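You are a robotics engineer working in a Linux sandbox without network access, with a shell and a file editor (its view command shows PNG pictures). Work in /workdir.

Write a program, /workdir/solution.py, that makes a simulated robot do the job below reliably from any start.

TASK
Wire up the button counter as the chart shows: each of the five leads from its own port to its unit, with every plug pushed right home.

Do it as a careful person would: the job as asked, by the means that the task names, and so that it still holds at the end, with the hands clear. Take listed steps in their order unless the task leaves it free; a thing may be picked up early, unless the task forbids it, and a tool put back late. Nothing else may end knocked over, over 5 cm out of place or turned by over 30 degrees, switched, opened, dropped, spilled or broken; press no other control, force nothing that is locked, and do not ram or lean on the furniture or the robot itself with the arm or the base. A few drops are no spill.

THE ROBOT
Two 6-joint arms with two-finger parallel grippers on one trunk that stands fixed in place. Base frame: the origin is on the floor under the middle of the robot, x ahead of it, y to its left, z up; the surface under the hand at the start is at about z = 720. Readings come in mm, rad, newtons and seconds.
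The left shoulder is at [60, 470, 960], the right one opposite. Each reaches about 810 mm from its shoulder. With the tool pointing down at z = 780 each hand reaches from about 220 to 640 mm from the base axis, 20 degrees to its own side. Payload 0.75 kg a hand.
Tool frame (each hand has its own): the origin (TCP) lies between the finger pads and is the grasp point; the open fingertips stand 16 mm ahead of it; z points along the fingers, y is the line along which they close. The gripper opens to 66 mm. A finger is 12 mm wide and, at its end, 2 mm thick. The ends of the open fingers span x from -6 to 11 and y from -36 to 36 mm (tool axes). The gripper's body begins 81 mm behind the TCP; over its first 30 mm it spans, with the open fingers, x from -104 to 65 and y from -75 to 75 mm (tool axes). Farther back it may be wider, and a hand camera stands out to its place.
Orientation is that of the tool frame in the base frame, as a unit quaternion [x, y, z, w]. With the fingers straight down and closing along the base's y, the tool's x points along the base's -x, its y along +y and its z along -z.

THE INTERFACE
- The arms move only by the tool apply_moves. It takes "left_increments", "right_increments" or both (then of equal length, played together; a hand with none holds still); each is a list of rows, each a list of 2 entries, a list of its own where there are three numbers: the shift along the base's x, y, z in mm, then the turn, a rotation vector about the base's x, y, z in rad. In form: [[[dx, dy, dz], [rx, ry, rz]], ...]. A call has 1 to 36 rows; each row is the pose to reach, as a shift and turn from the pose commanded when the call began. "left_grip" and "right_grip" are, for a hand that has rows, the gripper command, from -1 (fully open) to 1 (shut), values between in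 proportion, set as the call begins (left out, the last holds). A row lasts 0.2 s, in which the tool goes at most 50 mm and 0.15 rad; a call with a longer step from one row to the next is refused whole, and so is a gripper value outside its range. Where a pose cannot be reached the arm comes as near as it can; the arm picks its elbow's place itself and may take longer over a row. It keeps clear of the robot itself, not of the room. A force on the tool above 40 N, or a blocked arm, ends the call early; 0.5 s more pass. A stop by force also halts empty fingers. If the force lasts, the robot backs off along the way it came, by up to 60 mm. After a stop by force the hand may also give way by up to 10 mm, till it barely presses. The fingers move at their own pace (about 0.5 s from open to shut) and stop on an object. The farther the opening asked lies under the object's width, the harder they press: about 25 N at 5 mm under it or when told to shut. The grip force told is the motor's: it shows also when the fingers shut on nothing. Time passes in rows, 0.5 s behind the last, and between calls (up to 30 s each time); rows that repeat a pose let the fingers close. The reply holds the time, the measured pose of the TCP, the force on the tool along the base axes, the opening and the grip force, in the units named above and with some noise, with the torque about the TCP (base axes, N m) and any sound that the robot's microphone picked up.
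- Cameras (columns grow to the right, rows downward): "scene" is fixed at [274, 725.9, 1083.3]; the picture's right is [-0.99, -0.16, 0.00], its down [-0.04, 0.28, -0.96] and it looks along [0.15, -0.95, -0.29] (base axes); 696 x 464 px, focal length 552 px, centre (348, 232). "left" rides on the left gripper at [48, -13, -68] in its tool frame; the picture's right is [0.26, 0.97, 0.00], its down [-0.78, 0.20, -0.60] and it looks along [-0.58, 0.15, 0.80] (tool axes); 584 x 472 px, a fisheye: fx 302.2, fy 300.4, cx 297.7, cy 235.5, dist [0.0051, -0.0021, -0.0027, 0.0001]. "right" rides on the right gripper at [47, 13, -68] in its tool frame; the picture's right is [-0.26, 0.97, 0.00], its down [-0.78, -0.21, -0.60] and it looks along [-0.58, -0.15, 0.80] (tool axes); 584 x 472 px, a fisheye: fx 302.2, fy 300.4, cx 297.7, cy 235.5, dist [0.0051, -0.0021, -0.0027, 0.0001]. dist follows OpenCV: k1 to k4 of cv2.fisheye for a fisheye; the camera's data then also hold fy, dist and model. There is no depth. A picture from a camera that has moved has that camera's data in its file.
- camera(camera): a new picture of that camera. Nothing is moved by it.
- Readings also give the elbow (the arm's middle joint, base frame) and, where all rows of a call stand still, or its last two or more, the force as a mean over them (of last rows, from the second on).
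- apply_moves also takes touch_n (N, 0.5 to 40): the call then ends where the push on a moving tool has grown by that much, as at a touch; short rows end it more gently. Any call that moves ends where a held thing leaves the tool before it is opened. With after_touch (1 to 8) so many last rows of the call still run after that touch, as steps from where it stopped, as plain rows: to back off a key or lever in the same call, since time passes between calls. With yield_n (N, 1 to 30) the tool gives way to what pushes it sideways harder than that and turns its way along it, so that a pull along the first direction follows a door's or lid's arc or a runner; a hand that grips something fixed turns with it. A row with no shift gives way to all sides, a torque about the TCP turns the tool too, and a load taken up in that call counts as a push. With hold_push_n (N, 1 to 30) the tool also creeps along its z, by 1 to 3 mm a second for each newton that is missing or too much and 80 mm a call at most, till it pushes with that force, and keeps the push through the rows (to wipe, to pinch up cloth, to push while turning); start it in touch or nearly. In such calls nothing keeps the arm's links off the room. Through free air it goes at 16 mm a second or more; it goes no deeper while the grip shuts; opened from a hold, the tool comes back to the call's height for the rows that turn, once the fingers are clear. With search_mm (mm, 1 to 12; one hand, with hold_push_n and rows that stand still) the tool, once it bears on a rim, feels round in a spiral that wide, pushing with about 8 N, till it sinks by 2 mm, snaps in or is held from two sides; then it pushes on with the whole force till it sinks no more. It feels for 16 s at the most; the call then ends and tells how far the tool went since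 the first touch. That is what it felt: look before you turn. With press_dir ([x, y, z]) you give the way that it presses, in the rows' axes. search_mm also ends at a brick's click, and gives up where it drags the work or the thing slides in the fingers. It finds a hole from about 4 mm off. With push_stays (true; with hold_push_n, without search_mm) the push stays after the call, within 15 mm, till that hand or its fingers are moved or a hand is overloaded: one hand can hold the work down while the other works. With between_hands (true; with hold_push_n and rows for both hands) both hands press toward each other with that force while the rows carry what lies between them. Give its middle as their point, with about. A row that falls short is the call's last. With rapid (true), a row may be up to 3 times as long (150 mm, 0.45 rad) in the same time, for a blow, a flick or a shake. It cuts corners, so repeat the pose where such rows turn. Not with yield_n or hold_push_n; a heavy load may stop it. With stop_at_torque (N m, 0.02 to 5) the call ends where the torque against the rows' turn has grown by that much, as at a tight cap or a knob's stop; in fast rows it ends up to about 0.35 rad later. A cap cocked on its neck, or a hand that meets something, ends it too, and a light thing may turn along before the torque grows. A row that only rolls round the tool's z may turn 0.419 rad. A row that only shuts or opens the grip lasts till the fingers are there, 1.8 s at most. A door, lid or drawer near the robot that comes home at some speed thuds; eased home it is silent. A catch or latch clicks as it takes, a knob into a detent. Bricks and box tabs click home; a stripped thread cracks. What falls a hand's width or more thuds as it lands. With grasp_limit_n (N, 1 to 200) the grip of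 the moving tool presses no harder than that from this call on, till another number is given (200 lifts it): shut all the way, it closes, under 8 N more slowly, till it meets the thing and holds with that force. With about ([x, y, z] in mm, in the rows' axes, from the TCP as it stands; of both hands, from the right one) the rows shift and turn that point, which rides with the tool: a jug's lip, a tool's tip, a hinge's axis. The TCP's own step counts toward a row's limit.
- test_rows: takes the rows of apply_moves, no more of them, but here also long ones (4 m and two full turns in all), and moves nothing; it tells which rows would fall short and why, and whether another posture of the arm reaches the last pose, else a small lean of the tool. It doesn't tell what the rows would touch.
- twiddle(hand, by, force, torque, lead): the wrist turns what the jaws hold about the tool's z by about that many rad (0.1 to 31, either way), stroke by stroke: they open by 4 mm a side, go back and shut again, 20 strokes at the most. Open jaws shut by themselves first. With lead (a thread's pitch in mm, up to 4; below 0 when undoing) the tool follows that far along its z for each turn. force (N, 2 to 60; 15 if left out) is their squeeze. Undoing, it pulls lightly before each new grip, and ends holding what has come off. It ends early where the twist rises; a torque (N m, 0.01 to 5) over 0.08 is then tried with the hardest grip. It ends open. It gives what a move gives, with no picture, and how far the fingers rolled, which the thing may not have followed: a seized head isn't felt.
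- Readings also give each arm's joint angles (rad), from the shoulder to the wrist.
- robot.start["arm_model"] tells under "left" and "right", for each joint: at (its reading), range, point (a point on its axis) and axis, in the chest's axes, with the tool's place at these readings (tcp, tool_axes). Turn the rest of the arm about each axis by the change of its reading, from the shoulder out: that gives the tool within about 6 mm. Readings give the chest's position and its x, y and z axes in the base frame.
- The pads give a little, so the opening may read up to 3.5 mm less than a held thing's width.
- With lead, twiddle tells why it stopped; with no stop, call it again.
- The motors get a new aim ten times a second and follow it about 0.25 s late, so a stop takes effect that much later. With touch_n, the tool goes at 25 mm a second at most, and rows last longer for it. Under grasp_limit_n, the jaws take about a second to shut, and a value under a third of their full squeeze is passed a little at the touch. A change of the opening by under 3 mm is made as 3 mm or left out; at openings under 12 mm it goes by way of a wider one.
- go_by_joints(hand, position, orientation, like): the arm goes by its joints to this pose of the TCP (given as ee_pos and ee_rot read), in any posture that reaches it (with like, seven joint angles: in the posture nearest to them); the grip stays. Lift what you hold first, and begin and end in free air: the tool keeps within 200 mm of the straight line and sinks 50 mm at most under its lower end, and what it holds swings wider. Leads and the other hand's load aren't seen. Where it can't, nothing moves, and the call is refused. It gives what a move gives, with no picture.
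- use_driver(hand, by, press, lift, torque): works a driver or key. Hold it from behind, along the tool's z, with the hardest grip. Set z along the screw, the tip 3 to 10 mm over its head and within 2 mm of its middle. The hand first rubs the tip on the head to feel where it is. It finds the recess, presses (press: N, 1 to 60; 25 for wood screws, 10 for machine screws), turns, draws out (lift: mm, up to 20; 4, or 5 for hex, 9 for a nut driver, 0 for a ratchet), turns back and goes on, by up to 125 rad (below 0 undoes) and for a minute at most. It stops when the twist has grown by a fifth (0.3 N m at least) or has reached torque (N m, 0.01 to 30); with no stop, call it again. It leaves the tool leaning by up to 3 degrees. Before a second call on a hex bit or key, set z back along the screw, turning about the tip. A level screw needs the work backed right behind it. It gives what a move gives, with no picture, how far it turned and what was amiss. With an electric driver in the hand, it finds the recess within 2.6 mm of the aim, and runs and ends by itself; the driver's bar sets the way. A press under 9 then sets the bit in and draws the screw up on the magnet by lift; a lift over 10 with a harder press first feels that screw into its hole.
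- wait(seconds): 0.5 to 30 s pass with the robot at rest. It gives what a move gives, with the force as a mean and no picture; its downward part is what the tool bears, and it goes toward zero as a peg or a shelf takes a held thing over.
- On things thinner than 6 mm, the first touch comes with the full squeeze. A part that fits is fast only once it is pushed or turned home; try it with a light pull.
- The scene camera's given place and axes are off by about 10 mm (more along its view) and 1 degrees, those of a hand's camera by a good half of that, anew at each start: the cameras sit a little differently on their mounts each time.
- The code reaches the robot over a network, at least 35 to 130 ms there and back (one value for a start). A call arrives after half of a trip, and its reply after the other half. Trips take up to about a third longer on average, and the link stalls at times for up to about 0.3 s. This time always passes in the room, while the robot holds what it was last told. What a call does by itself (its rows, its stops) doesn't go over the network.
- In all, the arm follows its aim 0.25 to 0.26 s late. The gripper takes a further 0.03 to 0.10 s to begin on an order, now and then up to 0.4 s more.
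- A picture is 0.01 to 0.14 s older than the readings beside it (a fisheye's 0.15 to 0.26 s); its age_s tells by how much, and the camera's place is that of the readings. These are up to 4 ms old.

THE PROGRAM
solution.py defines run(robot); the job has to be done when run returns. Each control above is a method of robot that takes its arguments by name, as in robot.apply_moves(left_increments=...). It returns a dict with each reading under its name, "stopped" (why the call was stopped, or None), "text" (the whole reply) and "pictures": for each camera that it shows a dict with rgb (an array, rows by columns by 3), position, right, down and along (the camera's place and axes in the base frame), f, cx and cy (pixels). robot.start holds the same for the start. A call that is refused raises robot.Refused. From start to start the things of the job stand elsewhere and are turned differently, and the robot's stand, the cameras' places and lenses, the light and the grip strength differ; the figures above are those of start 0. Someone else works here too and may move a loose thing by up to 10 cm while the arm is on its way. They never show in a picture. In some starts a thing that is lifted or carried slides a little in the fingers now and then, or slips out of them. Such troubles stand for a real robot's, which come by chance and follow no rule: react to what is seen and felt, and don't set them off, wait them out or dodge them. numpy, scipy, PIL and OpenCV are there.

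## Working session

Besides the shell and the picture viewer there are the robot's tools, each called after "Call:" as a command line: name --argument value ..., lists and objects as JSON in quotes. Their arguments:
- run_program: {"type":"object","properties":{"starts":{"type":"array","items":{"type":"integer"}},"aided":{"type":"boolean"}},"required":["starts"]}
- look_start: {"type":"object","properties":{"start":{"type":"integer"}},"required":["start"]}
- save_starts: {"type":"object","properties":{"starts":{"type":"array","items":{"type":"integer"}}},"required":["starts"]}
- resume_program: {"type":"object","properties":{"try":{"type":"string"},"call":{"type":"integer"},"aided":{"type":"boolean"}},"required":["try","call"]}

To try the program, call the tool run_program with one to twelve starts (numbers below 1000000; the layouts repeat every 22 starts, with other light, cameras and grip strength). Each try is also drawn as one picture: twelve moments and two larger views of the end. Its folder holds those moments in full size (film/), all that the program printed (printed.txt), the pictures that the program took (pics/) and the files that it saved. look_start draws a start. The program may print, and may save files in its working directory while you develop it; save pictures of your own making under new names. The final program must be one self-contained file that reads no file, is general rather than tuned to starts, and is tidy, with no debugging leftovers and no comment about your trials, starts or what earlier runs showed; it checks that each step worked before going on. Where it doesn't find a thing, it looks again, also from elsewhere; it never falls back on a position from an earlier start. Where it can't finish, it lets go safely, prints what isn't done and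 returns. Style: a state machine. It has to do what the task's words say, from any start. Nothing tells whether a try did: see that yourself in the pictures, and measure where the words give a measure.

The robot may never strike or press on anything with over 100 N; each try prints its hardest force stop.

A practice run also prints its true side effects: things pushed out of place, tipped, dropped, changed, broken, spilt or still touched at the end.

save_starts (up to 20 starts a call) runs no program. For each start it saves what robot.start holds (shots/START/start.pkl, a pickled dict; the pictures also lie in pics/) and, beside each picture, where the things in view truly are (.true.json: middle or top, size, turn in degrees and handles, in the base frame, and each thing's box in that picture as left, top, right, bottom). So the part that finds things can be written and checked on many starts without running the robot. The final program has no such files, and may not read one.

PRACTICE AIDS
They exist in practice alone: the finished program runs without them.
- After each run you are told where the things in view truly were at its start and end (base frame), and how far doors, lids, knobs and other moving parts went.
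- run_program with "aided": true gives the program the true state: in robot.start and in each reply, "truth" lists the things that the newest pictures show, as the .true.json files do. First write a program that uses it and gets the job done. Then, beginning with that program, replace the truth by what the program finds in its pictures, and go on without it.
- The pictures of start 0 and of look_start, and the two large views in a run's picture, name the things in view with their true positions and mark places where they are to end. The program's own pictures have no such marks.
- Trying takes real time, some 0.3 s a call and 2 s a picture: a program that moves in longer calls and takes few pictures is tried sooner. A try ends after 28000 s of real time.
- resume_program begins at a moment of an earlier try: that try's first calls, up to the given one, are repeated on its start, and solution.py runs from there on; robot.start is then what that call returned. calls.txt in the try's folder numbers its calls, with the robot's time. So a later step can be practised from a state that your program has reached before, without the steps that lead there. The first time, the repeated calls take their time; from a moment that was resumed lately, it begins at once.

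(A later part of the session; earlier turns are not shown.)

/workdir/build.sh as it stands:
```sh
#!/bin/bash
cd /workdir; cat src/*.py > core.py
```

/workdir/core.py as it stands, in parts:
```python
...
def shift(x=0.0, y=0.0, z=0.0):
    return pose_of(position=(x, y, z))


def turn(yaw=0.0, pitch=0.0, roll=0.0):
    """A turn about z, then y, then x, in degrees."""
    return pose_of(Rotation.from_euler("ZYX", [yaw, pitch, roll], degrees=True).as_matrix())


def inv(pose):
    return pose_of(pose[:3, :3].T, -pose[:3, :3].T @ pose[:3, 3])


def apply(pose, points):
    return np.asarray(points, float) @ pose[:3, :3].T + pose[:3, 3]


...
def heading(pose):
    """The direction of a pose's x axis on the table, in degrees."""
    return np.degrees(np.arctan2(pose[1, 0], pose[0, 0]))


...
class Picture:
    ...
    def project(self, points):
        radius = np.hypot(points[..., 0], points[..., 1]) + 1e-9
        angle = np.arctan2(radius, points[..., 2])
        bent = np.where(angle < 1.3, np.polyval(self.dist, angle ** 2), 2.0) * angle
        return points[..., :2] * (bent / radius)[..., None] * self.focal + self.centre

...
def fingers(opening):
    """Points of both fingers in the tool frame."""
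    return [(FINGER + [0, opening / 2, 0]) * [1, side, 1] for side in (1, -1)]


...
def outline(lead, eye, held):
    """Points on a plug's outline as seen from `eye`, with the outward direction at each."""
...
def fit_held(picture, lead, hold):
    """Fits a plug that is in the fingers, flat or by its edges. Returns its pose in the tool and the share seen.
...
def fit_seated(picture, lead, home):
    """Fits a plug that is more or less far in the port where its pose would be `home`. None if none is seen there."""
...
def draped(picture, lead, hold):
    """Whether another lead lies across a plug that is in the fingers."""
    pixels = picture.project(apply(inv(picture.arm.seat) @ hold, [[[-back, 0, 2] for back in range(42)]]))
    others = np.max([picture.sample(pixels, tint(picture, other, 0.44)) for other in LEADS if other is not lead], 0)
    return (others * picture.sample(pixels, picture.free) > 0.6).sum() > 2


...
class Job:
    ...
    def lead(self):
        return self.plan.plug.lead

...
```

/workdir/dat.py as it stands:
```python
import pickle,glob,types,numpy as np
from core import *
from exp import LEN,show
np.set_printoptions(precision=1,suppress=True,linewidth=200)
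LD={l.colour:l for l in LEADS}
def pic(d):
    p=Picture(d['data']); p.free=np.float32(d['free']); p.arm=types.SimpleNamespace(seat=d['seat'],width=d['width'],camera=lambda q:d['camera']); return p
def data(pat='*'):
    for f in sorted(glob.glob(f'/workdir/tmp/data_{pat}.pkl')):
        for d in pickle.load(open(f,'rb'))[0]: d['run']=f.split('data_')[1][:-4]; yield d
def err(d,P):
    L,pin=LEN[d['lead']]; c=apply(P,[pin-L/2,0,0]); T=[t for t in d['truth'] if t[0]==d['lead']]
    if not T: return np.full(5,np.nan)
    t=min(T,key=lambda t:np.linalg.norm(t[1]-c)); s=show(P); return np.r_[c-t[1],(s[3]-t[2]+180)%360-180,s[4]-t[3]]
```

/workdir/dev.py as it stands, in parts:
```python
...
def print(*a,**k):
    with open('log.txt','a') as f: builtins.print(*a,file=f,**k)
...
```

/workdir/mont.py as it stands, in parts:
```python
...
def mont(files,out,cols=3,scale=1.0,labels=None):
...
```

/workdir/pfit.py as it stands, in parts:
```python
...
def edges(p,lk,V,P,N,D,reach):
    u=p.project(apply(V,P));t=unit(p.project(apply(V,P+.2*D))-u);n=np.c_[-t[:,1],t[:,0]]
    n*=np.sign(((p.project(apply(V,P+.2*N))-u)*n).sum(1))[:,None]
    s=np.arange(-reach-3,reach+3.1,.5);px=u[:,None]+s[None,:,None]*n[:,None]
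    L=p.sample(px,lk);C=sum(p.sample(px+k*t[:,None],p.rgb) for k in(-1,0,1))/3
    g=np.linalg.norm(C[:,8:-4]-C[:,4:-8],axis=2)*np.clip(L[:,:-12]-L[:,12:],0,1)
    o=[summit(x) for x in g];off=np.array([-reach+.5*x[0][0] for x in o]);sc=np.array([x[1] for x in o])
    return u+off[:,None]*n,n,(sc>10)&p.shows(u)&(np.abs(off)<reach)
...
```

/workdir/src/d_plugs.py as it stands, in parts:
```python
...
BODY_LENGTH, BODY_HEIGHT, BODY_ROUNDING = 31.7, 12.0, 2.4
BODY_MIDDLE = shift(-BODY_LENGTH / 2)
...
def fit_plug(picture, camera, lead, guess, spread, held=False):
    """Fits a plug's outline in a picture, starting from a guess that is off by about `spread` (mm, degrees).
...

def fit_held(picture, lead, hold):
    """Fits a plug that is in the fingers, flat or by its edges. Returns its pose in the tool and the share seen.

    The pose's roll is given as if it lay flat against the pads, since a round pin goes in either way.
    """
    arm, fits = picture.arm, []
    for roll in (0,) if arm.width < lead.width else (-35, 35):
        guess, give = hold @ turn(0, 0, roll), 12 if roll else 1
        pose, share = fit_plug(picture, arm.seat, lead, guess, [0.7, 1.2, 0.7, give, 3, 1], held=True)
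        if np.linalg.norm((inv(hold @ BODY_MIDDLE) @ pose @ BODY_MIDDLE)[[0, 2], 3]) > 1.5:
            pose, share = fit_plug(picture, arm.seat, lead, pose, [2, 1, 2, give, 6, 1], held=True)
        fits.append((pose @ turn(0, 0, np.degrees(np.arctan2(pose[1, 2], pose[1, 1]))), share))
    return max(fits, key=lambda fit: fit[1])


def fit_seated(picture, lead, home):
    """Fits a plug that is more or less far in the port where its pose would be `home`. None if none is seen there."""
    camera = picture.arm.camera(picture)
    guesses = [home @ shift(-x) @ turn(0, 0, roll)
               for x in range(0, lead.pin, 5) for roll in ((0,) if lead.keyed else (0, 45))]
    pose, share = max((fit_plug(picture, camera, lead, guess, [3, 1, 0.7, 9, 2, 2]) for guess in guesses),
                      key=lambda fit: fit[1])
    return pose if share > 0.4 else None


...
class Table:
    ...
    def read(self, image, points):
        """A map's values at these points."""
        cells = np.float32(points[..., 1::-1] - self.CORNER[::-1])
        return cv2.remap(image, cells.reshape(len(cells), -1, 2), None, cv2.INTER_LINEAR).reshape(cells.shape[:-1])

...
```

```bash
cd /workdir && ./build.sh && cat exp.py mont.py && cat > theld.py <<'E'
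from dat import *
import sys,time
for d in data():
    if d['who'][0]!='present': continue
    p=pic(d); l=LD[d['lead']]; t=time.time(); h,s=fit_held(p,l,d['hold']); t=time.time()-t
    print(d['run'],d['n'],d['lead'],'w',d['width'],'share %.2f'%s,'before',err(d,d['pose']@d['hold']),'after',err(d,d['pose']@h),'%.2fs'%t)
E
python3 theld.py
```

```text
from core import *
from devrun import *
PORTS={'blue':(194.8,80),'red':(344,40),'black':(0,-374.2),'green':(-40,-267.6),'yellow':(-80,-167.8)}
LEN={'blue':(56,14),'yellow':(56,14),'red':(72,30),'black':(52,10),'green':(51,9)}
TOUR={'right':[(-110,-40,60,0,42),(-90,-60,40,75,25),(-90,-150,60,5,35),(-80,-40,40,-45,25),(-70,-10,20,10,35),(-70,-270,60,-10,25)],
      'left':[(-110,130,60,-15,42),(-90,110,40,-75,25),(-80,200,70,-5,38),(-80,110,40,30,30),(-70,100,20,-10,38),(-70,300,60,-10,35)]}
def show(p): return np.r_[p[:3,3],Rotation.from_matrix(p[:3,:3]).as_euler('ZYX',degrees=True)].round(1)
def park(a): a.move(hand_pose(-220,70+a.sign*400,170,0,5),pace=44)
def tour(rig):
    park(rig.arms[1])
    for a in rig.arms:
        for p in TOUR[a.side]:
            T=hand_pose(*p); a.move(T,pace=44); e=untwist(inv(T)@a.pose)
            pic=a.look(); c0=a.camera(pic); n=rig.sight(pic); d=untwist(inv(c0)@a.camera(pic))
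            log(a.side,p,'strain %.2f'%a.strain(T),'err',e[:3].round(1),n,d[:3].round(1),np.degrees(d[3:]).round(1))
        park(a)
    b=rig.board[:3,3]; O=np.array([496.7+50*round((b[0]-497)/50),50*round(b[1]/50),765.5]); log('board',b,heading(rig.board),O)
    return O
def plugs(truth,O,c):
    out=[]
    for t in truth:
        if t['name']==c+' plug':
            L,pin=LEN[c]; out.append(shift(*(np.array(t['centre'])-O))@turn(t['yaw']+90,90-t['tilt'])@shift(L/2-pin))
    return out
def grip(lean,roll=0,back=17,deep=11): return shift(-back)@turn(0,0,roll)@turn(0,180-lean)@shift(0,0,-deep)
K=np.array([75,200,200,60,80,40.])
def push(a,pose,point,F,rows=3):
    q=a.posture(pose)[0]; _,ax,pt=a.linkage.forward(q)
    tau=np.cross(ax,apply(a.rig.board,point)-pt)@a.rig.board[:3,0]*F/1000
    way=np.sign(a.posture(shift(2)@pose)[0]-q)
    lag=tau/K+0.85*a.PLAY*way
    t=np.linspace(0,1,rows+1)[1:,None].tolist()+[[1]]
    return a._run(a.angles+(q-a.angles)*t,a.lag+(lag-a.lag)*t)
def near(r,O,c,at): return min(plugs(r.truth,O,c),key=lambda p:np.linalg.norm(p[:3,3]-at[:3,3]))
def low(lean,clear): # depth along the tool at which the tips clear the table by so much
    l=np.radians(lean); return (17.7*np.cos(l)+8.98*np.sin(l)-6+clear)/np.cos(l)
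def fetch(r,rig,O,a,c,guess,lean=24,back=15):
    a.move(hand_pose(guess[0]-80,guess[1],200,0,5),pace=44,opening=66); a.look()
    ps=plugs(r.truth,O,c); ps=[p for p in ps if p[2,3]<-25]
    P=min(ps,key=lambda p:np.linalg.norm(p[:2,3]-guess)); log('==',c,show(P))
    P=shift(P[0,3],P[1,3],LYING)@turn(heading(P)); T=P@grip(lean,back=back,deep=low(lean,0.7)); log('strain',a.strain(T))
    a.move(shift(z=50)@T,opening=40); rig.sight(a.look())
    a.move(shift(z=20)@T,opening=28); a.look(); a.move(shift(z=10)@T); a.move(T); log('down',(a.pose[:3,3]-T[:3,3]),a.force,r.extra())
    a.stay(2,opening=0); log('shut',a.width,a.squeeze,(a.pose[:3,3]-T[:3,3]),a.force); a.look()
    H=inv(a.pose)@P; H[1,3]=0; G=inv(H)
    a.move(shift(z=60)@T); a.look(); log('held',show(inv(a.pose@inv(G))@near(r,O,c,a.pose)))
    return G
import sys,cv2,numpy as np
def mont(files,out,cols=3,scale=1.0,labels=None):
    ims=[cv2.imread(f) if isinstance(f,str) else f for f in files]
    ims=[cv2.resize(i,None,fx=scale,fy=scale,interpolation=cv2.INTER_CUBIC if scale>1 else cv2.INTER_AREA) for i in ims]
    h=max(i.shape[0] for i in ims);w=max(i.shape[1] for i in ims)
    rows=(len(ims)+cols-1)//cols
    M=np.zeros((rows*h,cols*w,3),np.uint8)
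    for k,i in enumerate(ims):
        r,c=divmod(k,cols)
        M[r*h:r*h+i.shape[0],c*w:c*w+i.shape[1]]=i
        l=labels[k] if labels else (files[k][-24:] if isinstance(files[k],str) else str(k))
        cv2.putText(M,l,(c*w+3,r*h+14),0,0.45,(0,0,0),3);cv2.putText(M,l,(c*w+3,r*h+14),0,0.45,(0,255,255),1)
    cv2.imwrite(out,M)
if __name__=='__main__':
    mont(sys.argv[4:],sys.argv[1],int(sys.argv[2]),float(sys.argv[3]))
023_start17 45 yellow w 11.9 share 0.89 before [-0.   0.   0.6  0.8 -0.3] after [-0.6 -0.4 -0.3 -0.1 -0.1] 0.08s
023_start17 84 yellow w 11.9 share 0.74 before [ 1.   0.7 -0.   0.3 -2.6] after [ 0.4 -0.2 -0.9 -0.3 -0.5] 0.05s
023_start17 95 yellow w 11.9 share 0.74 before [ 1.4 -0.4 -0.7 -0.1  2. ] after [ 1.3 -0.6 -0.9 -0.9 -0.2] 0.05s
023_start17 126 blue w 11.9 share 0.85 before [-1.7  1.1 -0.3  0.   0.1] after [-0.5  0.3 -0.1  0.1  0.7] 0.04s
023_start17 159 green w 16.0 share 0.83 before [ 1.5  0.6  0.8  0.1 -0.2] after [ 1.  -0.2 -1.   0.1 -0.1] 0.05s
023_start17 196 green w 16.0 share 0.80 before [-0.1  0.3 -0.1  0.2 -0.4] after [ 0.  -0.2 -0.5  0.1  0.4] 0.04s
023_start17 254 blue w 11.9 share 0.83 before [-1.8  1.3  0.1  0.8  0.4] after [-1.3  0.5 -0.   0.3  0.6] 0.05s
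023_start17 285 red w 11.9 share 0.93 before [-0.9  1.  -0.6 -0.1  0. ] after [ 0.3  0.2 -0.8  0.   1.3] 0.04s
023_start17 317 red w 11.9 share 0.89 before [0.9 0.7 0.2 1.  0.3] after [-0.   0.1 -1.4  0.2  0.2] 0.06s
023_start17 349 black w 12.1 share 0.67 before [ 0.7  0.4 -2.1  0.9  0.3] after [ 0.8 -0.3 -1.6 -0.6 -0.3] 0.08s
023_start17 381 black w 12.2 share 0.61 before [-1.7 -0.6 -1.9 -1.1 -0.2] after [-1.3 -0.6  0.3 -0.8  1.3] 0.09s
023_start3 45 yellow w 12.0 share 0.78 before [-2.6 -0.4 -2.9 -1.2 -0. ] after [-0.6 -0.1 -0.6 -0.8 -0.1] 0.08s
023_start3 73 yellow w 12.0 share 0.85 before [-0.5 -0.1 -0.4  0.4 -0.7] after [-0.3  0.1 -0.5 -0.1  0. ] 0.04s
023_start3 102 green w 16.0 share 0.93 before [-0.6 -0.  -0.  -0.7 -0.3] after [-0.2  0.3 -0.2 -0.8 -0.4] 0.05s
023_start3 131 green w 16.0 share 0.91 before [-0.8  0.4 -0.  -1.  -0.2] after [-0.2  0.7 -0.4 -1.1  0.5] 0.05s
023_start3 165 blue w 12.0 share 0.76 before [ 3.4 -0.6 -1.5 -0.8  0.1] after [ 3.5  2.3 -0.8 -0.2 -1.4] 0.05s
023_start3 218 blue w 12.0 share 0.78 before [-0.   0.4 -0.4  0.1 -0.3] after [ 0.2  0.7 -0.6 -0.4 -0.2] 0.05s
023_start3 251 red w 12.0 share 0.80 before [ 2.7 -0.7 -1.6 -1.1 -0. ] after [ 2.6  1.4 -1.  -0.4 -0.6] 0.05s
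023_start3 320 red w 12.0 share 0.76 before [ 0.2  0.2  0.4  0.  -0.1] after [ 0.3  0.7 -0.  -0.2  0.2] 0.05s
023_start3 356 black w 12.0 share 0.67 before [-1.   0.3  0.6  0.3  0. ] after [-0.9  0.7  0.5  0.1  0.7] 0.08s
023_start3 388 black w 12.0 share 0.63 before [-1.1  0.1  0.1 -0.4 -0.5] after [-0.8  0.6  0.2 -0.5  0.5] 0.08s
024_start0 47 yellow w 12.0 share 0.93 before [ 0.9  1.3 -0.7  0.8  2. ] after [-0.3 -0.  -1.1  0.2 -0.1] 0.05s
024_start0 79 green w 15.9 share 0.87 before [ 0.3  1.6 -0.1  0.2 -0.1] after [ 0.3  0.2  0.  -0.4 -0.6] 0.05s
024_start0 111 green w 16.1 share 0.78 before [-2.2  0.6 -0.5 -1.2 -0.2] after [-1.3  0.   0.1 -0.3  0.8] 0.05s
024_start0 194 red w 12.0 share 0.85 before [-0.8  0.3 -0.1  0.3 -0.1] after [-0.   0.3  0.2  0.4  0.4] 0.05s
024_start0 235 red w 12.2 share 0.76 before [ 2.2  1.1  0.6  0.3 -0.2] after [ 0.6  0.5 -0.8 -0.6  1.3] 0.08s
024_start0 292 blue w 16.3 share 0.35 before [  2.2   0.8  -6.   10.9 -10.9] after [ 2.8  1.9 -2.7  7.4 -8.3] 0.08s
024_start0 351 blue w 15.9 share 0.85 before [   2.6    1.7   -1.7 -178.    -0.6] after [   2.1    0.3   -1.6 -179.1   -1.4] 0.06s
024_start0 381 black w 12.0 share 0.70 before [ 1.   0.7  0.3  0.2 -0.1] after [-0.1 -0.2 -0.4  0.3  0.4] 0.07s
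024_start0 420 black w 12.0 share 0.72 before [-2.4  0.7 -0.7 -0.1 -0.2] after [-1.4  0.1  0.1  0.3  0.8] 0.07s
024_start1 51 yellow w 12.0 share 0.67 before [-0.9 -0.3  1.9  1.   1.1] after [-0.2  1.2  2.1  0.8  0.4] 0.05s
024_start1 93 red w 11.9 share 0.89 before [ 0.5 -1.2 -0.   0.2  1.2] after [1.  0.3 0.7 0.  1.1] 0.04s
024_start1 135 blue w 12.1 share 0.91 before [ 2.4 -1.8 -0.3 -1.2  1. ] after [ 2.   0.6 -0.6 -0.3 -0.5] 0.05s
024_start1 166 yellow w 12.0 share 0.76 before [ 3.4 -1.3  0.9 -0.8 -0.1] after [ 0.6  0.2  0.8 -0.1 -0.2] 0.06s
024_start1 212 red w 11.0 share 0.54 before [ 7.6 -2.1 -0.5 63.8  0.1] after [ 6.5  0.2 -2.1 64.   4.3] 0.05s
024_start1 249 red w 10.9 share 0.65 before [ 4.6 -1.8  0.4  1.8  1. ] after [5.1 0.7 0.6 2.3 0.5] 0.05s
024_start1 281 blue w 12.0 share 0.87 before [ 2.6 -1.7 -0.5 -1.1  0.9] after [ 1.6  0.3 -0.2 -0.1 -0.6] 0.05s
024_start1 356 green w 16.0 share 0.96 before [-0.  -0.9  0.3  1.  -0. ] after [0.5 0.6 0.6 0.2 0.1] 0.04s
024_start1 409 green w 15.8 share 0.91 before [ 1.2 -0.9 -0.1 -1.2  0.1] after [ 1.   0.7  0.1 -0.3  0.2] 0.04s
024_start1 423 green w 15.8 share 0.96 before [ 1.5  0.3  0.4  0.2 -3. ] after [1.4 0.3 0.5 0.1 0.1] 0.04s
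024_start1 453 black w 11.9 share 0.72 before [ 0.6 -1.6 -0.7  0.1  1.1] after [ 1.2 -0.2  0.2 -0.7  0.1] 0.07s
024_start1 486 black w 11.9 share 0.59 before [ 2.1 -1.1 -0.3 -1.1 -0.1] after [ 1.9  0.2  0.3 -1.1 -0.3] 0.07s
024_start1 629 blue w 11.0 share 0.76 before [   2.2   -0.    -0.4 -179.8    0.4] after [  2.8   1.    0.2 178.1  -3.7] 0.05s
024_start2 46 yellow w 12.0 share 0.89 before [-0.2  0.4 -0.7 -0.7  0.4] after [-0.3 -0.1 -0.5 -0.5  1.7] 0.05s
024_start2 86 yellow w 12.0 share 0.87 before [ 0.4  0.8 -0.6 -0.2 -2. ] after [-0.   0.3 -0.8 -0.5 -0.1] 0.04s
024_start2 114 blue w 12.0 share 0.96 before [-0.4  0.3 -2.1 -0.9  4.8] after [-0.2 -0.5 -0.7 -0.6 -0.2] 0.04s
024_start2 156 green w 16.1 share 0.91 before [1.3 0.8 0.5 0.3 0.1] after [-0.3  0.3 -0.1 -0.3 -0. ] 0.05s
024_start2 205 green w 16.1 share 0.91 before [-0.4  0.9 -0.2  0.3 -2.3] after [-0.2  0.3 -1.1 -0.5  0.5] 0.04s
024_start2 242 red w 12.0 share 0.85 before [-0.5 -0.5 -0.2 -0.8 -0.3] after [-0.4 -1.1 -0.4 -0.2 -0.2] 0.04s
024_start2 275 red w 12.0 share 0.70 before [ 1.5  1.4 -0.5  0.6 -0.9] after [ 0.7  0.8 -1.3 -0.2 -0.4] 0.04s
024_start2 332 blue w 12.0 share 0.85 before [ 2.5  0.7 -0.4  1.1 -3. ] after [ 1.4  0.2 -1.3  0.4 -0.4] 0.04s
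024_start2 366 red w 12.0 share 0.89 before [ 1.   0.9 -0.6 -0.1  1.3] after [ 0.2  0.4 -1.  -0.6  0.2] 0.04s
024_start2 393 black w 12.0 share 0.72 before [ 1.4  0.5  0.   1.  -0.3] after [ 0.1 -0.2 -0.8 -0.3 -0.3] 0.10s
024_start2 429 black w 12.0 share 0.63 before [-0.   1.2  0.1 -1.  -0.1] after [ 0.   0.7 -0.1 -0.8  0.7] 0.08s
024_start4 45 yellow w 12.1 share 0.89 before [-3.1  0.9 -2.3 -0.1 -0. ] after [ 0.1  0.1 -0.5 -0.3 -1.3] 0.06s
024_start4 75 yellow w 11.9 share 0.85 before [ 1.1  0.2 -1.1  0.1 -5.2] after [ 1.3 -0.6 -0.7 -0.4 -1.1] 0.04s
024_start4 102 green w 15.8 share 0.89 before [-1.1  1.  -0.   0.4 -0.1] after [ 0.1  0.6 -0.   0.2 -0.4] 0.04s
024_start4 145 blue w 11.9 share 0.80 before [-0.9 -0.7 -0.5  0.1  0.1] after [-0.7  0.3 -1.2  0.8  1.3] 0.04s
024_start4 237 blue w 11.9 share 0.89 before [-0.2  0.3  0.3  0.9 -0.4] after [0.3 0.  0.1 0.6 0.1] 0.04s
024_start4 273 red w 11.9 share 0.89 before [-1.3  0.2 -0.6  0.2  0.1] after [-0.8  1.1 -1.3  0.7  1.4] 0.04s
024_start4 314 red w 11.9 share 0.98 before [ 0.2 -0.2  0.7  1.1 -0.6] after [ 0.8 -0.4  0.2  0.8  0. ] 0.04s
024_start4 367 green w 15.8 share 0.93 before [-1.   0.2  0.4 -0.1 -0.1] after [ 0.  -0.   0.6  0.1  0.6] 0.04s
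024_start4 404 black w 11.9 share 0.80 before [-1.1  0.8  0.2  0.3  0.3] after [-0.4  0.6  0.5 -0.1  1.4] 0.07s
024_start4 436 black w 11.9 share 0.65 before [-2.9 -0.1 -0.2 -1.2 -0.3] after [-1.7 -0.2  0.2 -0.9  0.9] 0.07s
024_start7 45 yellow w 11.9 share 0.80 before [-2.4 -0.5 -2.5 -0.3  1.7] after [-0.4  0.2  0.4 -0.3  0.7] 0.08s
024_start7 77 yellow w 11.9 share 0.78 before [-0.6 -0.2 -1.2 -0.1  0.1] after [ 0.4 -0.1  0.2  0.4 -0.2] 0.06s
024_start7 105 green w 16.0 share 0.74 before [-3.1 -1.5 -0.9 -2.3  1.1] after [-0.7 -0.5  0.5 -0.8  1.6] 0.06s
024_start7 126 blue w 11.8 share 0.83 before [ 0.8 -1.4 -0.9 -0.2 -0.3] after [-0.1 -0.1 -1.5  0.2  0.3] 0.05s
024_start7 164 blue w 11.8 share 0.78 before [-2.5  0.5 -0.7 -0.3 -0.3] after [-1.3  0.7 -0.1 -0.2  0.2] 0.05s
024_start7 192 black w 11.8 share 0.65 before [-1.2 -0.  -0.2  0.   0.7] after [ 0.2  0.2  1.2 -0.3  0.7] 0.10s
024_start7 223 red w 11.8 share 0.80 before [-0.5 -1.2 -0.8 -0.1  0.3] after [-0.2  0.  -1.1  0.6  0.2] 0.05s
024_start7 298 red w 11.9 share 0.80 before [ 1.4  0.7 -3.2 -0.1 -4.3] after [ 0.4  0.  -0.5  0.6 -1. ] 0.06s
024_start7 481 black w 11.9 share 0.57 before [-1.4 -0.8 -2.1 -0.4 -5.4] after [-0.6 -0.3  0.4 -0.1  1.1] 0.09s
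024_start8 45 yellow w 11.9 share 0.80 before [-1.5  1.1 -1.6 -0.1 -0. ] after [ 0.3  0.3 -0.8  0.6 -2.4] 0.05s
024_start8 74 yellow w 11.9 share 0.80 before [ 0.9  0.9 -0.6  0.2  0.3] after [ 0.4  0.3 -1.1  0.3 -0.7] 0.04s
024_start8 102 green w 15.8 share 0.89 before [0.6 0.2 0.  1.  0.1] after [-0.2 -0.3 -0.6  0.3 -1. ] 0.04s
024_start8 140 green w 15.8 share 0.87 before [ 0.8  0.3 -0.8 -0.3 -3.1] after [ 0.6 -0.4 -0.7 -0.7 -0.5] 0.04s
024_start8 177 blue w 11.9 share 0.78 before [-1.6  0.1 -0.4 -0.1  0.8] after [-1.  -0.8  0.   0.2  0.8] 0.04s
024_start8 242 blue w 11.9 share 0.80 before [ 0.4  1.1  0.7 -0.1  0.4] after [ 0.2  0.9 -0.1 -0.6 -0.7] 0.04s
024_start8 271 red w 11.9 share 0.80 before [ 0.2 -0.  -0.  -0.4  0.4] after [ 0.4 -0.7  0.  -0.3  0.4] 0.05s
024_start8 303 red w 11.9 share 0.85 before [2.4 0.9 0.1 1.1 0.2] after [ 1.2  0.2 -1.4  0.1 -0.7] 0.06s
024_start8 333 black w 11.9 share 0.67 before [ 1.5  0.7  0.6  0.8 -0.1] after [ 0.2 -0.2 -0.1 -0.2 -0.3] 0.08s
024_start8 447 black w 11.9 share 0.54 before [-0.5  0.4 -0.2 -0.9 -0.2] after [-0.4 -0.2 -0.4 -0.1 -1.5] 0.07s
```

```bash
cd /workdir && cat > vheld.py <<'E'
from dat import *
import sys; from mont import mont
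sel=[a.split(':') for a in sys.argv[1:]]; ims=[];lab=[]
for run,n in sel:
  for d in data(run):
    if d['n']!=int(n): continue
    p=pic(d); l=LD[d['lead']]; h,s=fit_held(p,l,d['hold']); K=3
    im=cv2.resize(d['data']['rgb'][...,::-1],None,fx=K,fy=K,interpolation=cv2.INTER_CUBIC)
    for H,c in ((d['hold'],(255,0,255)),(h,(255,255,0))):
        v=inv(d['seat'])@H; pts,_=outline(l,inv(v)[:3,3],True)
        for u in p.project(apply(v,pts)): cv2.circle(im,tuple(int(x) for x in (u+.5)*K),1,c,-1)
    ims.append(im[70*K:300*K,200*K:400*K].copy()); lab.append('%s %s %.2f'%(run,n,s))
mont(ims,'tmp/v.png',3,0.8,lab)
E
python3 vheld.py 024_start1:212 024_start1:249 024_start1:629 024_start0:292 024_start1:93 024_start2:275; grep -n -B8 -A12 "^ 2[01][0-9] present" runs/024_start1/log.txt | cut -c1-200 | head -60
```

```text
72- 194 set_down -> survey 
73- 200 survey   -> choose blu(-197,264,94) blu(-129,-91,-93)! red(-86,282,76) bla(-240,-305,-99) bla(-138,294,76) gre(-177,132,94) gre(-163,-359,-89)
74- 200 choose   -> inspect red [-82, 298, -41, 77, 2, -5] 1.88 left (15, 18, 0, 0, 0.7) bowl feeder [-1.1, 0.1, -1.2, 6.7, 2.0]
75- 200 inspect  -> choose 
76- 202 choose   -> grasp red [-83, 300, -41, 77, 1, 4] 1.88 left (15, 18, 0, 0, 0.7) bowl feeder [-1.2, 1.7, -1.1, 7.3, 1.1]
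77-      shut 11.0 26.0
78- 202 grasp    -> present w 11.0/25 err [  2.7   5.2  -1.1 117.    0. ] roll 0 pads [-18.9   0.   -0.2]
79-      held share 0.54 moved [-1.1  2.4 -2.1  0.2  4.2  0. ]
80: 210 present  -> enter w 11.0/26 err [ 6.5  0.2 -2.1 64.   4.3] roll 0 pads [-17.9  -2.3   0.6]
81-      F 4s [6.9 4.1 5. ] err [ 6.6  0.5 -2.9 91.6  4.3] [-4.   1.2  1.6]  
82- 212 enter    -> push 
83-      F 10w [7.7 2.6 0.9] err [ 7.4  1.1 -4.6 94.4  9. ] [-15.4   3.8   0.6]  
84-      F 13w [8.8 3.1 0.2] err [ 7.5  0.8 -5.1 92.1 12.3] [-19.1   4.3  -0.5]  
85-      F 16w [10.4  4.  -0. ] err [ 8.1  0.7 -5.3 92.3 18.3] [-22.7   4.5  -1. ]  
86-      F 16w [13.   4.7  0.3] err [ 9.7  1.2 -5.1 91.5 24.1] [-19.9   3.1  -3. ]  
87-      F 16w [16.6  5.3  1.2] err [11.4  0.6 -6.4 91.7 32.8] [-21.    4.4  -1.2]  
88-      call 223 miss 29.9 [-10.4 353.2  31.7] [-7.1  3.1  1.3]   
89-      F 16w [40.7 11.4 19.7] err [13.5  0.5 -5.7 92.1 49. ] [-7.1  3.1  1.3]  
90- 217 push     -> release 
91-      gap bowl feeder None true [ 21.7  -7.2  39.5 -80.    0. ]
92- 223 release  -> reseat 
```

View /workdir/tmp/v.png

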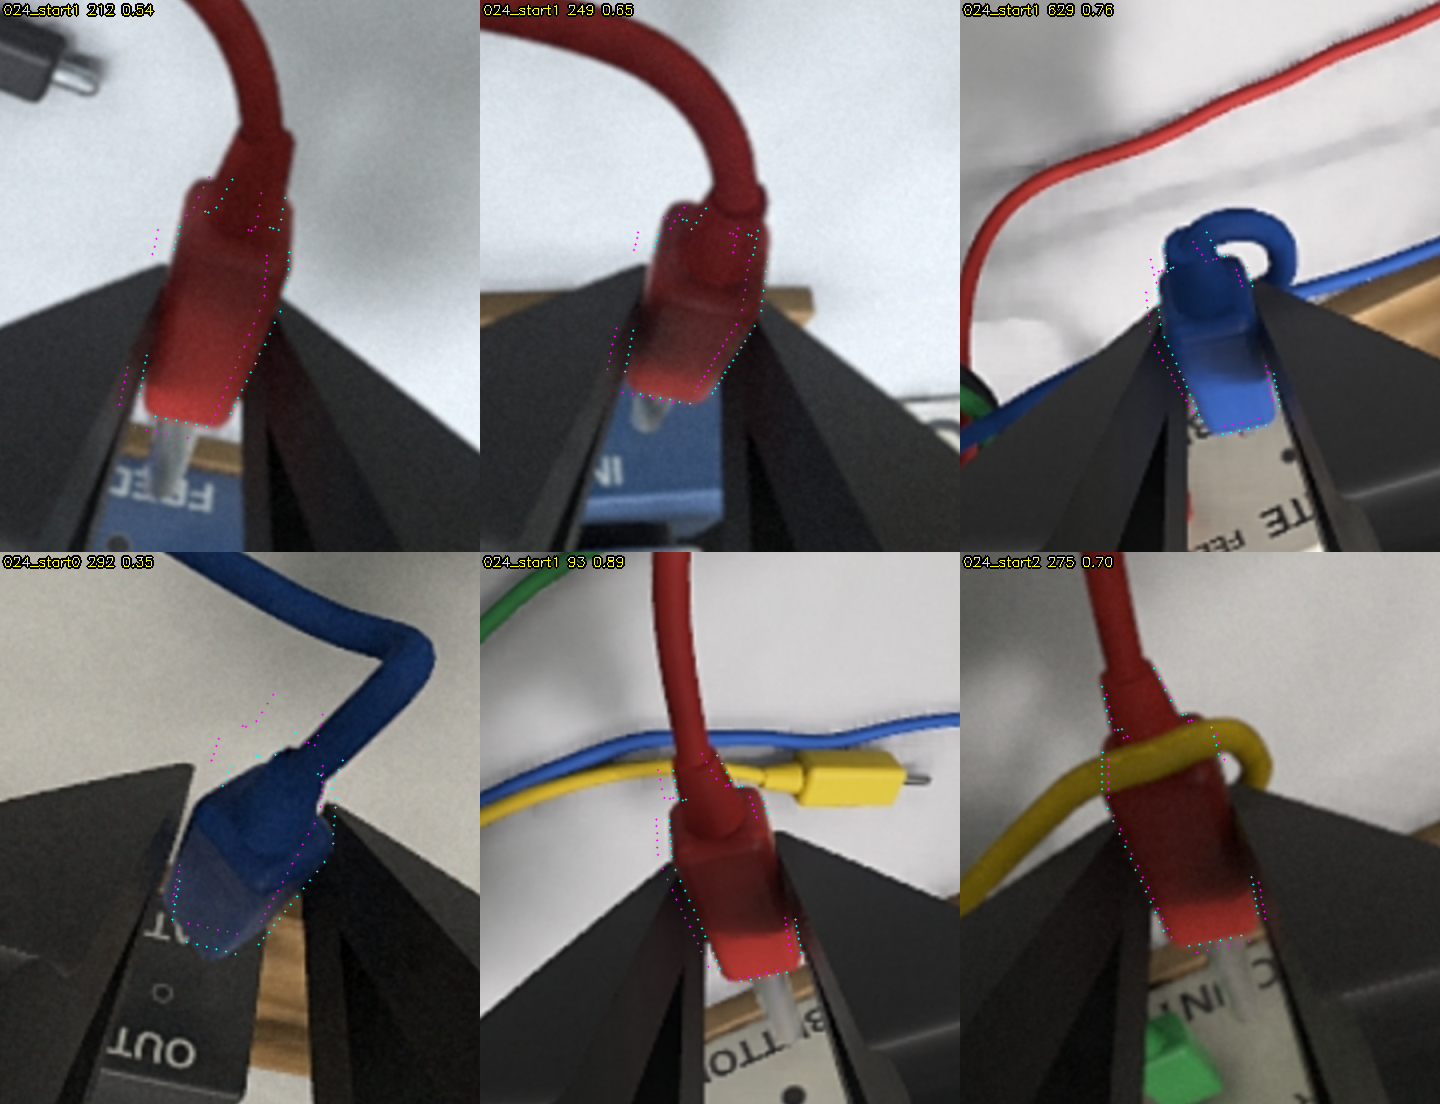

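```bash
cd /workdir && python3 - <<'E'
import re
s=open('src/d_plugs.py').read()
a=s.index('def fit_held'); b=s.index('def fit_seated')
s=s[:a]+'''def fit_held(picture, lead, hold):
    """Fits a plug that is in the fingers. Returns its pose in the tool and the share of its outline that was seen.

    The opening tells whether it is held on its side, flat or by its edges. Its roll is given as if it
    lay flat against the pads, since a round pin goes in either way.
    """
    arm, fits = picture.arm, []
    rolls = (90,) if arm.width < BODY_HEIGHT - 0.55 else (0,) if arm.width < lead.width else (-35, 35)
    for slips in ([(0, 0)], product((-7, 0, 7), (-15, 0, 15))):
        for (slip, pitch), roll in product(slips, rolls):
            guess = hold @ BODY_MIDDLE @ shift(slip) @ turn(0, pitch, roll) @ inv(BODY_MIDDLE)
            give = 12 if roll % 90 else 1
            pose, share = fit_plug(picture, arm.seat, lead, guess, [0.7, 1.2, 0.7, give, 3, 1], held=True)
            if np.linalg.norm((inv(hold @ BODY_MIDDLE) @ pose @ BODY_MIDDLE)[[0, 2], 3]) > 1.5:
                pose, share = fit_plug(picture, arm.seat, lead, pose, [2, 1, 2, give, 6, 1], held=True)
            fits.append((pose @ turn(0, 0, np.degrees(np.arctan2(pose[1, 2], pose[1, 1]))), share))
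        if max(share for _, share in fits) > (0.72 if lead.hue else 0.55):
            break
    return max(fits, key=lambda fit: fit[1])


'''+s[b:]
open('src/d_plugs.py','w').write(s)
E
./build.sh; cat > theld2.py <<'E'
from dat import *
import sys,time
rng=np.random.default_rng(0); R=[]
for d in data():
    if d['who'][0]!='present': continue
    p=pic(d); l=LD[d['lead']]; h,s=fit_held(p,l,d['hold'])
    if d['width']<11.5 or s<0.5: print(d['run'],d['n'],d['lead'],'w',d['width'],'share %.2f'%s,'after',err(d,d['pose']@h))
    for k in range(2):
        x=rng.uniform(-1,1,3)*[8,4,20]; g=d['hold']@BODY_MIDDLE@shift(x[0],0,x[1])@turn(0,x[2])@inv(BODY_MIDDLE)
        h2,s2=fit_held(p,l,g); e=apply(inv(h)@h2,[l.pin,0,0])-[l.pin,0,0]; R.append(np.r_[x,e,s,s2])
        if np.linalg.norm(e[1:])>1.5 or abs(e[0])>2: print('   ',d['run'],d['n'],d['lead'],x,'->',e,'%.2f %.2f'%(s,s2))
R=np.array(R); print(np.abs(R[:,3:6]).mean(0),len(R))
E
time python3 theld2.py
```

```text
    023_start17 196 green [  3.   -0.9 -14.6] -> [ 2.3 -0.9 -0.6] 0.80 0.85
    023_start17 349 black [-2.6 -2.8 -2. ] -> [ 2.2 -0.7 -0.6] 0.67 0.65
    023_start17 349 black [  4.7  -2.2 -17.9] -> [ 2.4 -0.7 -0.6] 0.67 0.67
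    023_start3 356 black [ -6.9   2.7 -17.3] -> [-1.5  0.3  8.7] 0.67 0.43
    024_start1 93 red [-1.7  3.3  2.5] -> [-2.1  0.1  0. ] 0.89 0.83
024_start1 212 red w 11.0 share 0.67 after [ 0.7 -0.3  1.  64.7 -0.4]
    024_start1 212 red [ 1.2  0.8 18.5] -> [ 0.8  0.2 -3.1] 0.67 0.61
    024_start1 212 red [-6.8 -0.   9.8] -> [ 0.1 -0.6  2.5] 0.67 0.63
024_start1 249 red w 10.9 share 0.61 after [ 0.2 -0.   1.6  2.5  0.6]
    024_start1 249 red [ 3.6 -3.3 -4.2] -> [ 2.4 -0.4  0.7] 0.61 0.61
    024_start1 356 green [  2.1  -0.  -13.5] -> [0.9 0.2 2.5] 0.96 0.83
    024_start1 486 black [  2.5   3.3 -17.4] -> [-2.3  0.2  0.8] 0.59 0.57
024_start1 629 blue w 11.0 share 0.60 after [  1.9   0.9   0.5 178.6  -0.3]
    024_start8 447 black [0.7 0.9 4.4] -> [-2.3  0.2 -0. ] 0.54 0.54
    024_start8 447 black [-1.9  0.5 19.4] -> [ 2.1 -0.2 -0.7] 0.54 0.61
[0.8 0.2 0.4] 166
real	0m35.004s
user	0m33.988s
sys	0m0.796s
```

```bash
cd /workdir && cat > tseat.py <<'E'
from dat import *
import sys,collections
R=collections.defaultdict(list); nd=0
for d in data():
    l=LD.get(d['lead'])
    if d['who'][0] in('present','enter') and d['hold'] is not None:
        p=pic(d); nd+=1
        if draped(p,l,d['hold']): print('draped',d['run'],d['n'],d['who'][0])
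    if d['who'][0]!='gap': continue
    p=pic(d); home=shift(0,d['port'])@turn(0,0,d['roll']); P=fit_seated(p,l,home); e=err(d,home)
    R[d['lead'],d['port']].append('%s:%d %.1f/%s'%(d['run'][2:].replace('_start','.'),d['n'],e[0],'None' if P is None else '%.1f,%.0f'%(-P[0,3],heading(P))))
print(nd)
for k in sorted(R): print(k,' | '.join(R[k]))
E
time python3 tseat.py
```

```text
draped 024_start2 275 present
draped 024_start2 277 enter
164
('black', -374.9) 3.17:363 -0.3/-0.4,-0 | 3.17:398 -0.3/0.1,-1 | 3.3:370 -0.3/0.1,-0 | 3.3:403 -0.3/None | 3.3:419 -0.3/None | 4.0:394 -0.3/None | 4.0:500 -0.3/0.2,-1 | 4.1:472 0.7/-0.5,-0 | 4.1:654 0.7/0.2,-1 | 4.2:411 0.7/-0.2,1 | 4.2:447 0.7/0.3,0 | 4.4:418 -0.3/-0.1,0 | 4.4:463 -0.3/0.3,-0 | 4.7:208 -0.3/-0.3,-0 | 4.8:349 0.7/-0.4,1 | 4.8:470 0.7/0.1,0
('black', 0.0) 3.17:396 -0.3/0.5,-1 | 3.17:408 -0.3/-0.1,-1 | 3.3:401 -0.3/-0.1,-0 | 3.3:429 -0.3/0.2,-0 | 4.0:436 -0.3/1.0,-1 | 4.0:508 -0.3/2.6,-1 | 4.0:530 -0.3/0.0,-0 | 4.1:499 -0.3/-0.8,-0 | 4.1:664 0.7/0.4,-1 | 4.2:445 -0.3/-0.3,-0 | 4.2:457 -0.3/-0.4,-0 | 4.4:461 -0.3/0.6,-0 | 4.4:473 -0.3/-0.1,-0 | 4.7:504 -0.3/-0.4,-0 | 4.8:468 -0.3/-0.1,-1 | 4.8:480 -0.3/-0.3,-0
('blue', 80.0) 3.17:273 -0.3/-0.1,0 | 3.17:413 -0.3/-0.0,0 | 3.3:238 -0.3/-0.4,-0 | 3.3:433 -0.3/-0.9,-0 | 4.0:369 -0.3/0.6,-0 | 4.0:596 -0.3/-0.6,-0 | 4.1:652 -0.3/-1.1,-1 | 4.1:668 -0.3/-1.3,0 | 4.2:354 -0.3/-0.9,0 | 4.2:461 -0.3/-0.4,0 | 4.4:260 -0.3/-0.1,0 | 4.4:477 -0.3/0.2,0 | 4.7:180 -0.3/-0.1,0 | 4.8:258 -0.3/-0.2,0 | 4.8:484 -0.3/1.6,-0 | 4.8:502 -0.3/0.1,-0
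('blue', 195.1) 3.17:142 -0.3/0.4,0 | 3.17:415 -0.3/-0.1,-0 | 3.3:181 -0.3/-0.1,-0 | 3.3:436 -0.3/0.1,-0 | 4.0:316 -0.3/0.7,1 | 4.0:599 -0.3/0.3,1 | 4.1:295 -0.3/1.5,-0 | 4.1:671 -0.3/1.1,1 | 4.2:139 -0.3/0.2,0 | 4.2:464 -0.3/-0.1,-0 | 4.4:166 -0.3/2.0,-0 | 4.4:185 -0.3/1.1,-0 | 4.4:204 -0.3/1.6,-0 | 4.4:222 -0.3/0.3,-0 | 4.4:480 0.7/1.0,-1 | 4.7:149 -0.3/0.5,-0 | 4.8:192 -0.3/1.6,-0 | 4.8:211 -0.3/0.4,-0 | 4.8:505 -0.3/2.0,-0 | 4.8:521 -0.3/0.8,0
('green', -268.1) 3.17:182 0.2/-0.3,1 | 3.17:400 0.2/0.3,0 | 3.3:116 0.2/-0.0,0 | 3.3:421 1.2/0.8,-4 | 4.0:97 0.2/-0.2,0 | 4.0:502 0.2/-0.1,-2 | 4.1:377 0.2/-0.7,1 | 4.1:656 0.2/0.4,-1 | 4.2:171 0.2/-0.5,-0 | 4.2:449 0.2/0.1,-1 | 4.4:128 0.2/-0.1,0 | 4.4:465 0.2/0.4,-0 | 4.8:126 0.2/-0.1,0 | 4.8:472 0.2/0.3,0
('green', -40.0) 3.17:223 0.2/-0.9,0 | 3.17:406 0.2/-1.0,-0 | 3.3:152 0.2/-0.2,0 | 3.3:427 1.2/1.0,-5 | 4.0:139 0.2/1.6,-1 | 4.0:157 0.2/-0.0,-0 | 4.0:506 0.2/1.0,-0 | 4.1:441 0.2/-0.6,0 | 4.1:662 1.2/1.3,-4 | 4.2:229 0.2/-1.4,0 | 4.2:455 0.2/0.6,2 | 4.4:392 0.2/-0.4,0 | 4.4:471 0.2/0.1,0 | 4.8:164 0.2/-1.2,0 | 4.8:478 0.2/0.9,0
('red', 40.0) 3.17:337 -0.3/0.0,-0 | 3.17:410 -0.3/0.1,-0 | 3.3:344 -0.3/-0.5,-0 | 3.3:431 -0.3/-0.7,-0 | 4.0:257 -0.3/-0.4,0 | 4.0:594 -0.3/-0.2,-0 | 4.1:108 -0.3/-0.4,0 | 4.1:666 -0.3/0.1,-0 | 4.2:309 105.7/None | 4.2:381 -0.3/-0.2,-0 | 4.2:459 -0.3/-0.9,-0 | 4.4:338 -0.3/-0.1,-0 | 4.4:475 -0.3/0.6,0 | 4.7:315 -0.3/-0.5,0 | 4.8:321 -0.3/-0.1,-0 | 4.8:482 -0.3/-0.7,-0
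('red', 344.8) 3.17:300 -0.3/-0.4,0 | 3.17:417 -0.3/-0.4,0 | 3.3:268 -0.3/-0.3,0 | 3.3:438 -0.3/-0.3,0 | 4.0:214 -0.3/-0.2,-0 | 4.0:601 -0.3/-0.2,0 | 4.1:228 21.7/None | 4.1:269 -0.3/0.1,-0 | 4.1:673 -0.3/-0.1,-0 | 4.2:258 -0.3/0.4,-0 | 4.2:466 -0.3/0.5,-0 | 4.4:295 -0.3/-0.0,-0 | 4.4:482 -0.3/0.1,0 | 4.7:242 -0.3/-0.2,-0 | 4.8:286 -0.3/-0.2,0 | 4.8:523 -0.3/0.1,1
('yellow', -168.1) 3.17:70 -0.3/-0.2,1 | 3.17:402 -0.3/0.2,1 | 3.3:90 -0.3/-0.1,0 | 3.3:423 -0.3/0.1,0 | 4.0:63 -0.3/0.2,-0 | 4.0:504 -0.3/-0.1,-0 | 4.1:67 -0.3/0.1,0 | 4.1:658 -0.3/0.1,-2 | 4.2:101 -0.3/-0.1,0 | 4.2:451 -0.3/0.4,-1 | 4.4:90 -0.3/0.1,0 | 4.4:467 -0.3/0.4,0 | 4.7:62 -0.3/0.2,-0 | 4.8:90 -0.3/-0.1,1 | 4.8:474 -0.3/0.2,0
('yellow', -80.0) 3.17:113 -0.3/-0.3,-0 | 3.17:404 -0.3/0.1,-0 | 3.3:59 -0.3/-0.1,-0 | 3.3:425 -0.3/0.0,-1 | 4.1:181 -0.3/0.1,-1 | 4.1:660 0.7/0.8,-1 | 4.2:72 -0.3/0.1,-0 | 4.2:453 -0.3/0.4,-0 | 4.4:61 -0.3/0.2,-0 | 4.4:469 -0.3/0.4,-1 | 4.7:93 -0.3/-0.2,-0 | 4.8:60 -0.3/-0.1,-0 | 4.8:476 -0.3/-0.2,-0
real	0m40.575s
user	0m38.788s
sys	0m1.668s
```

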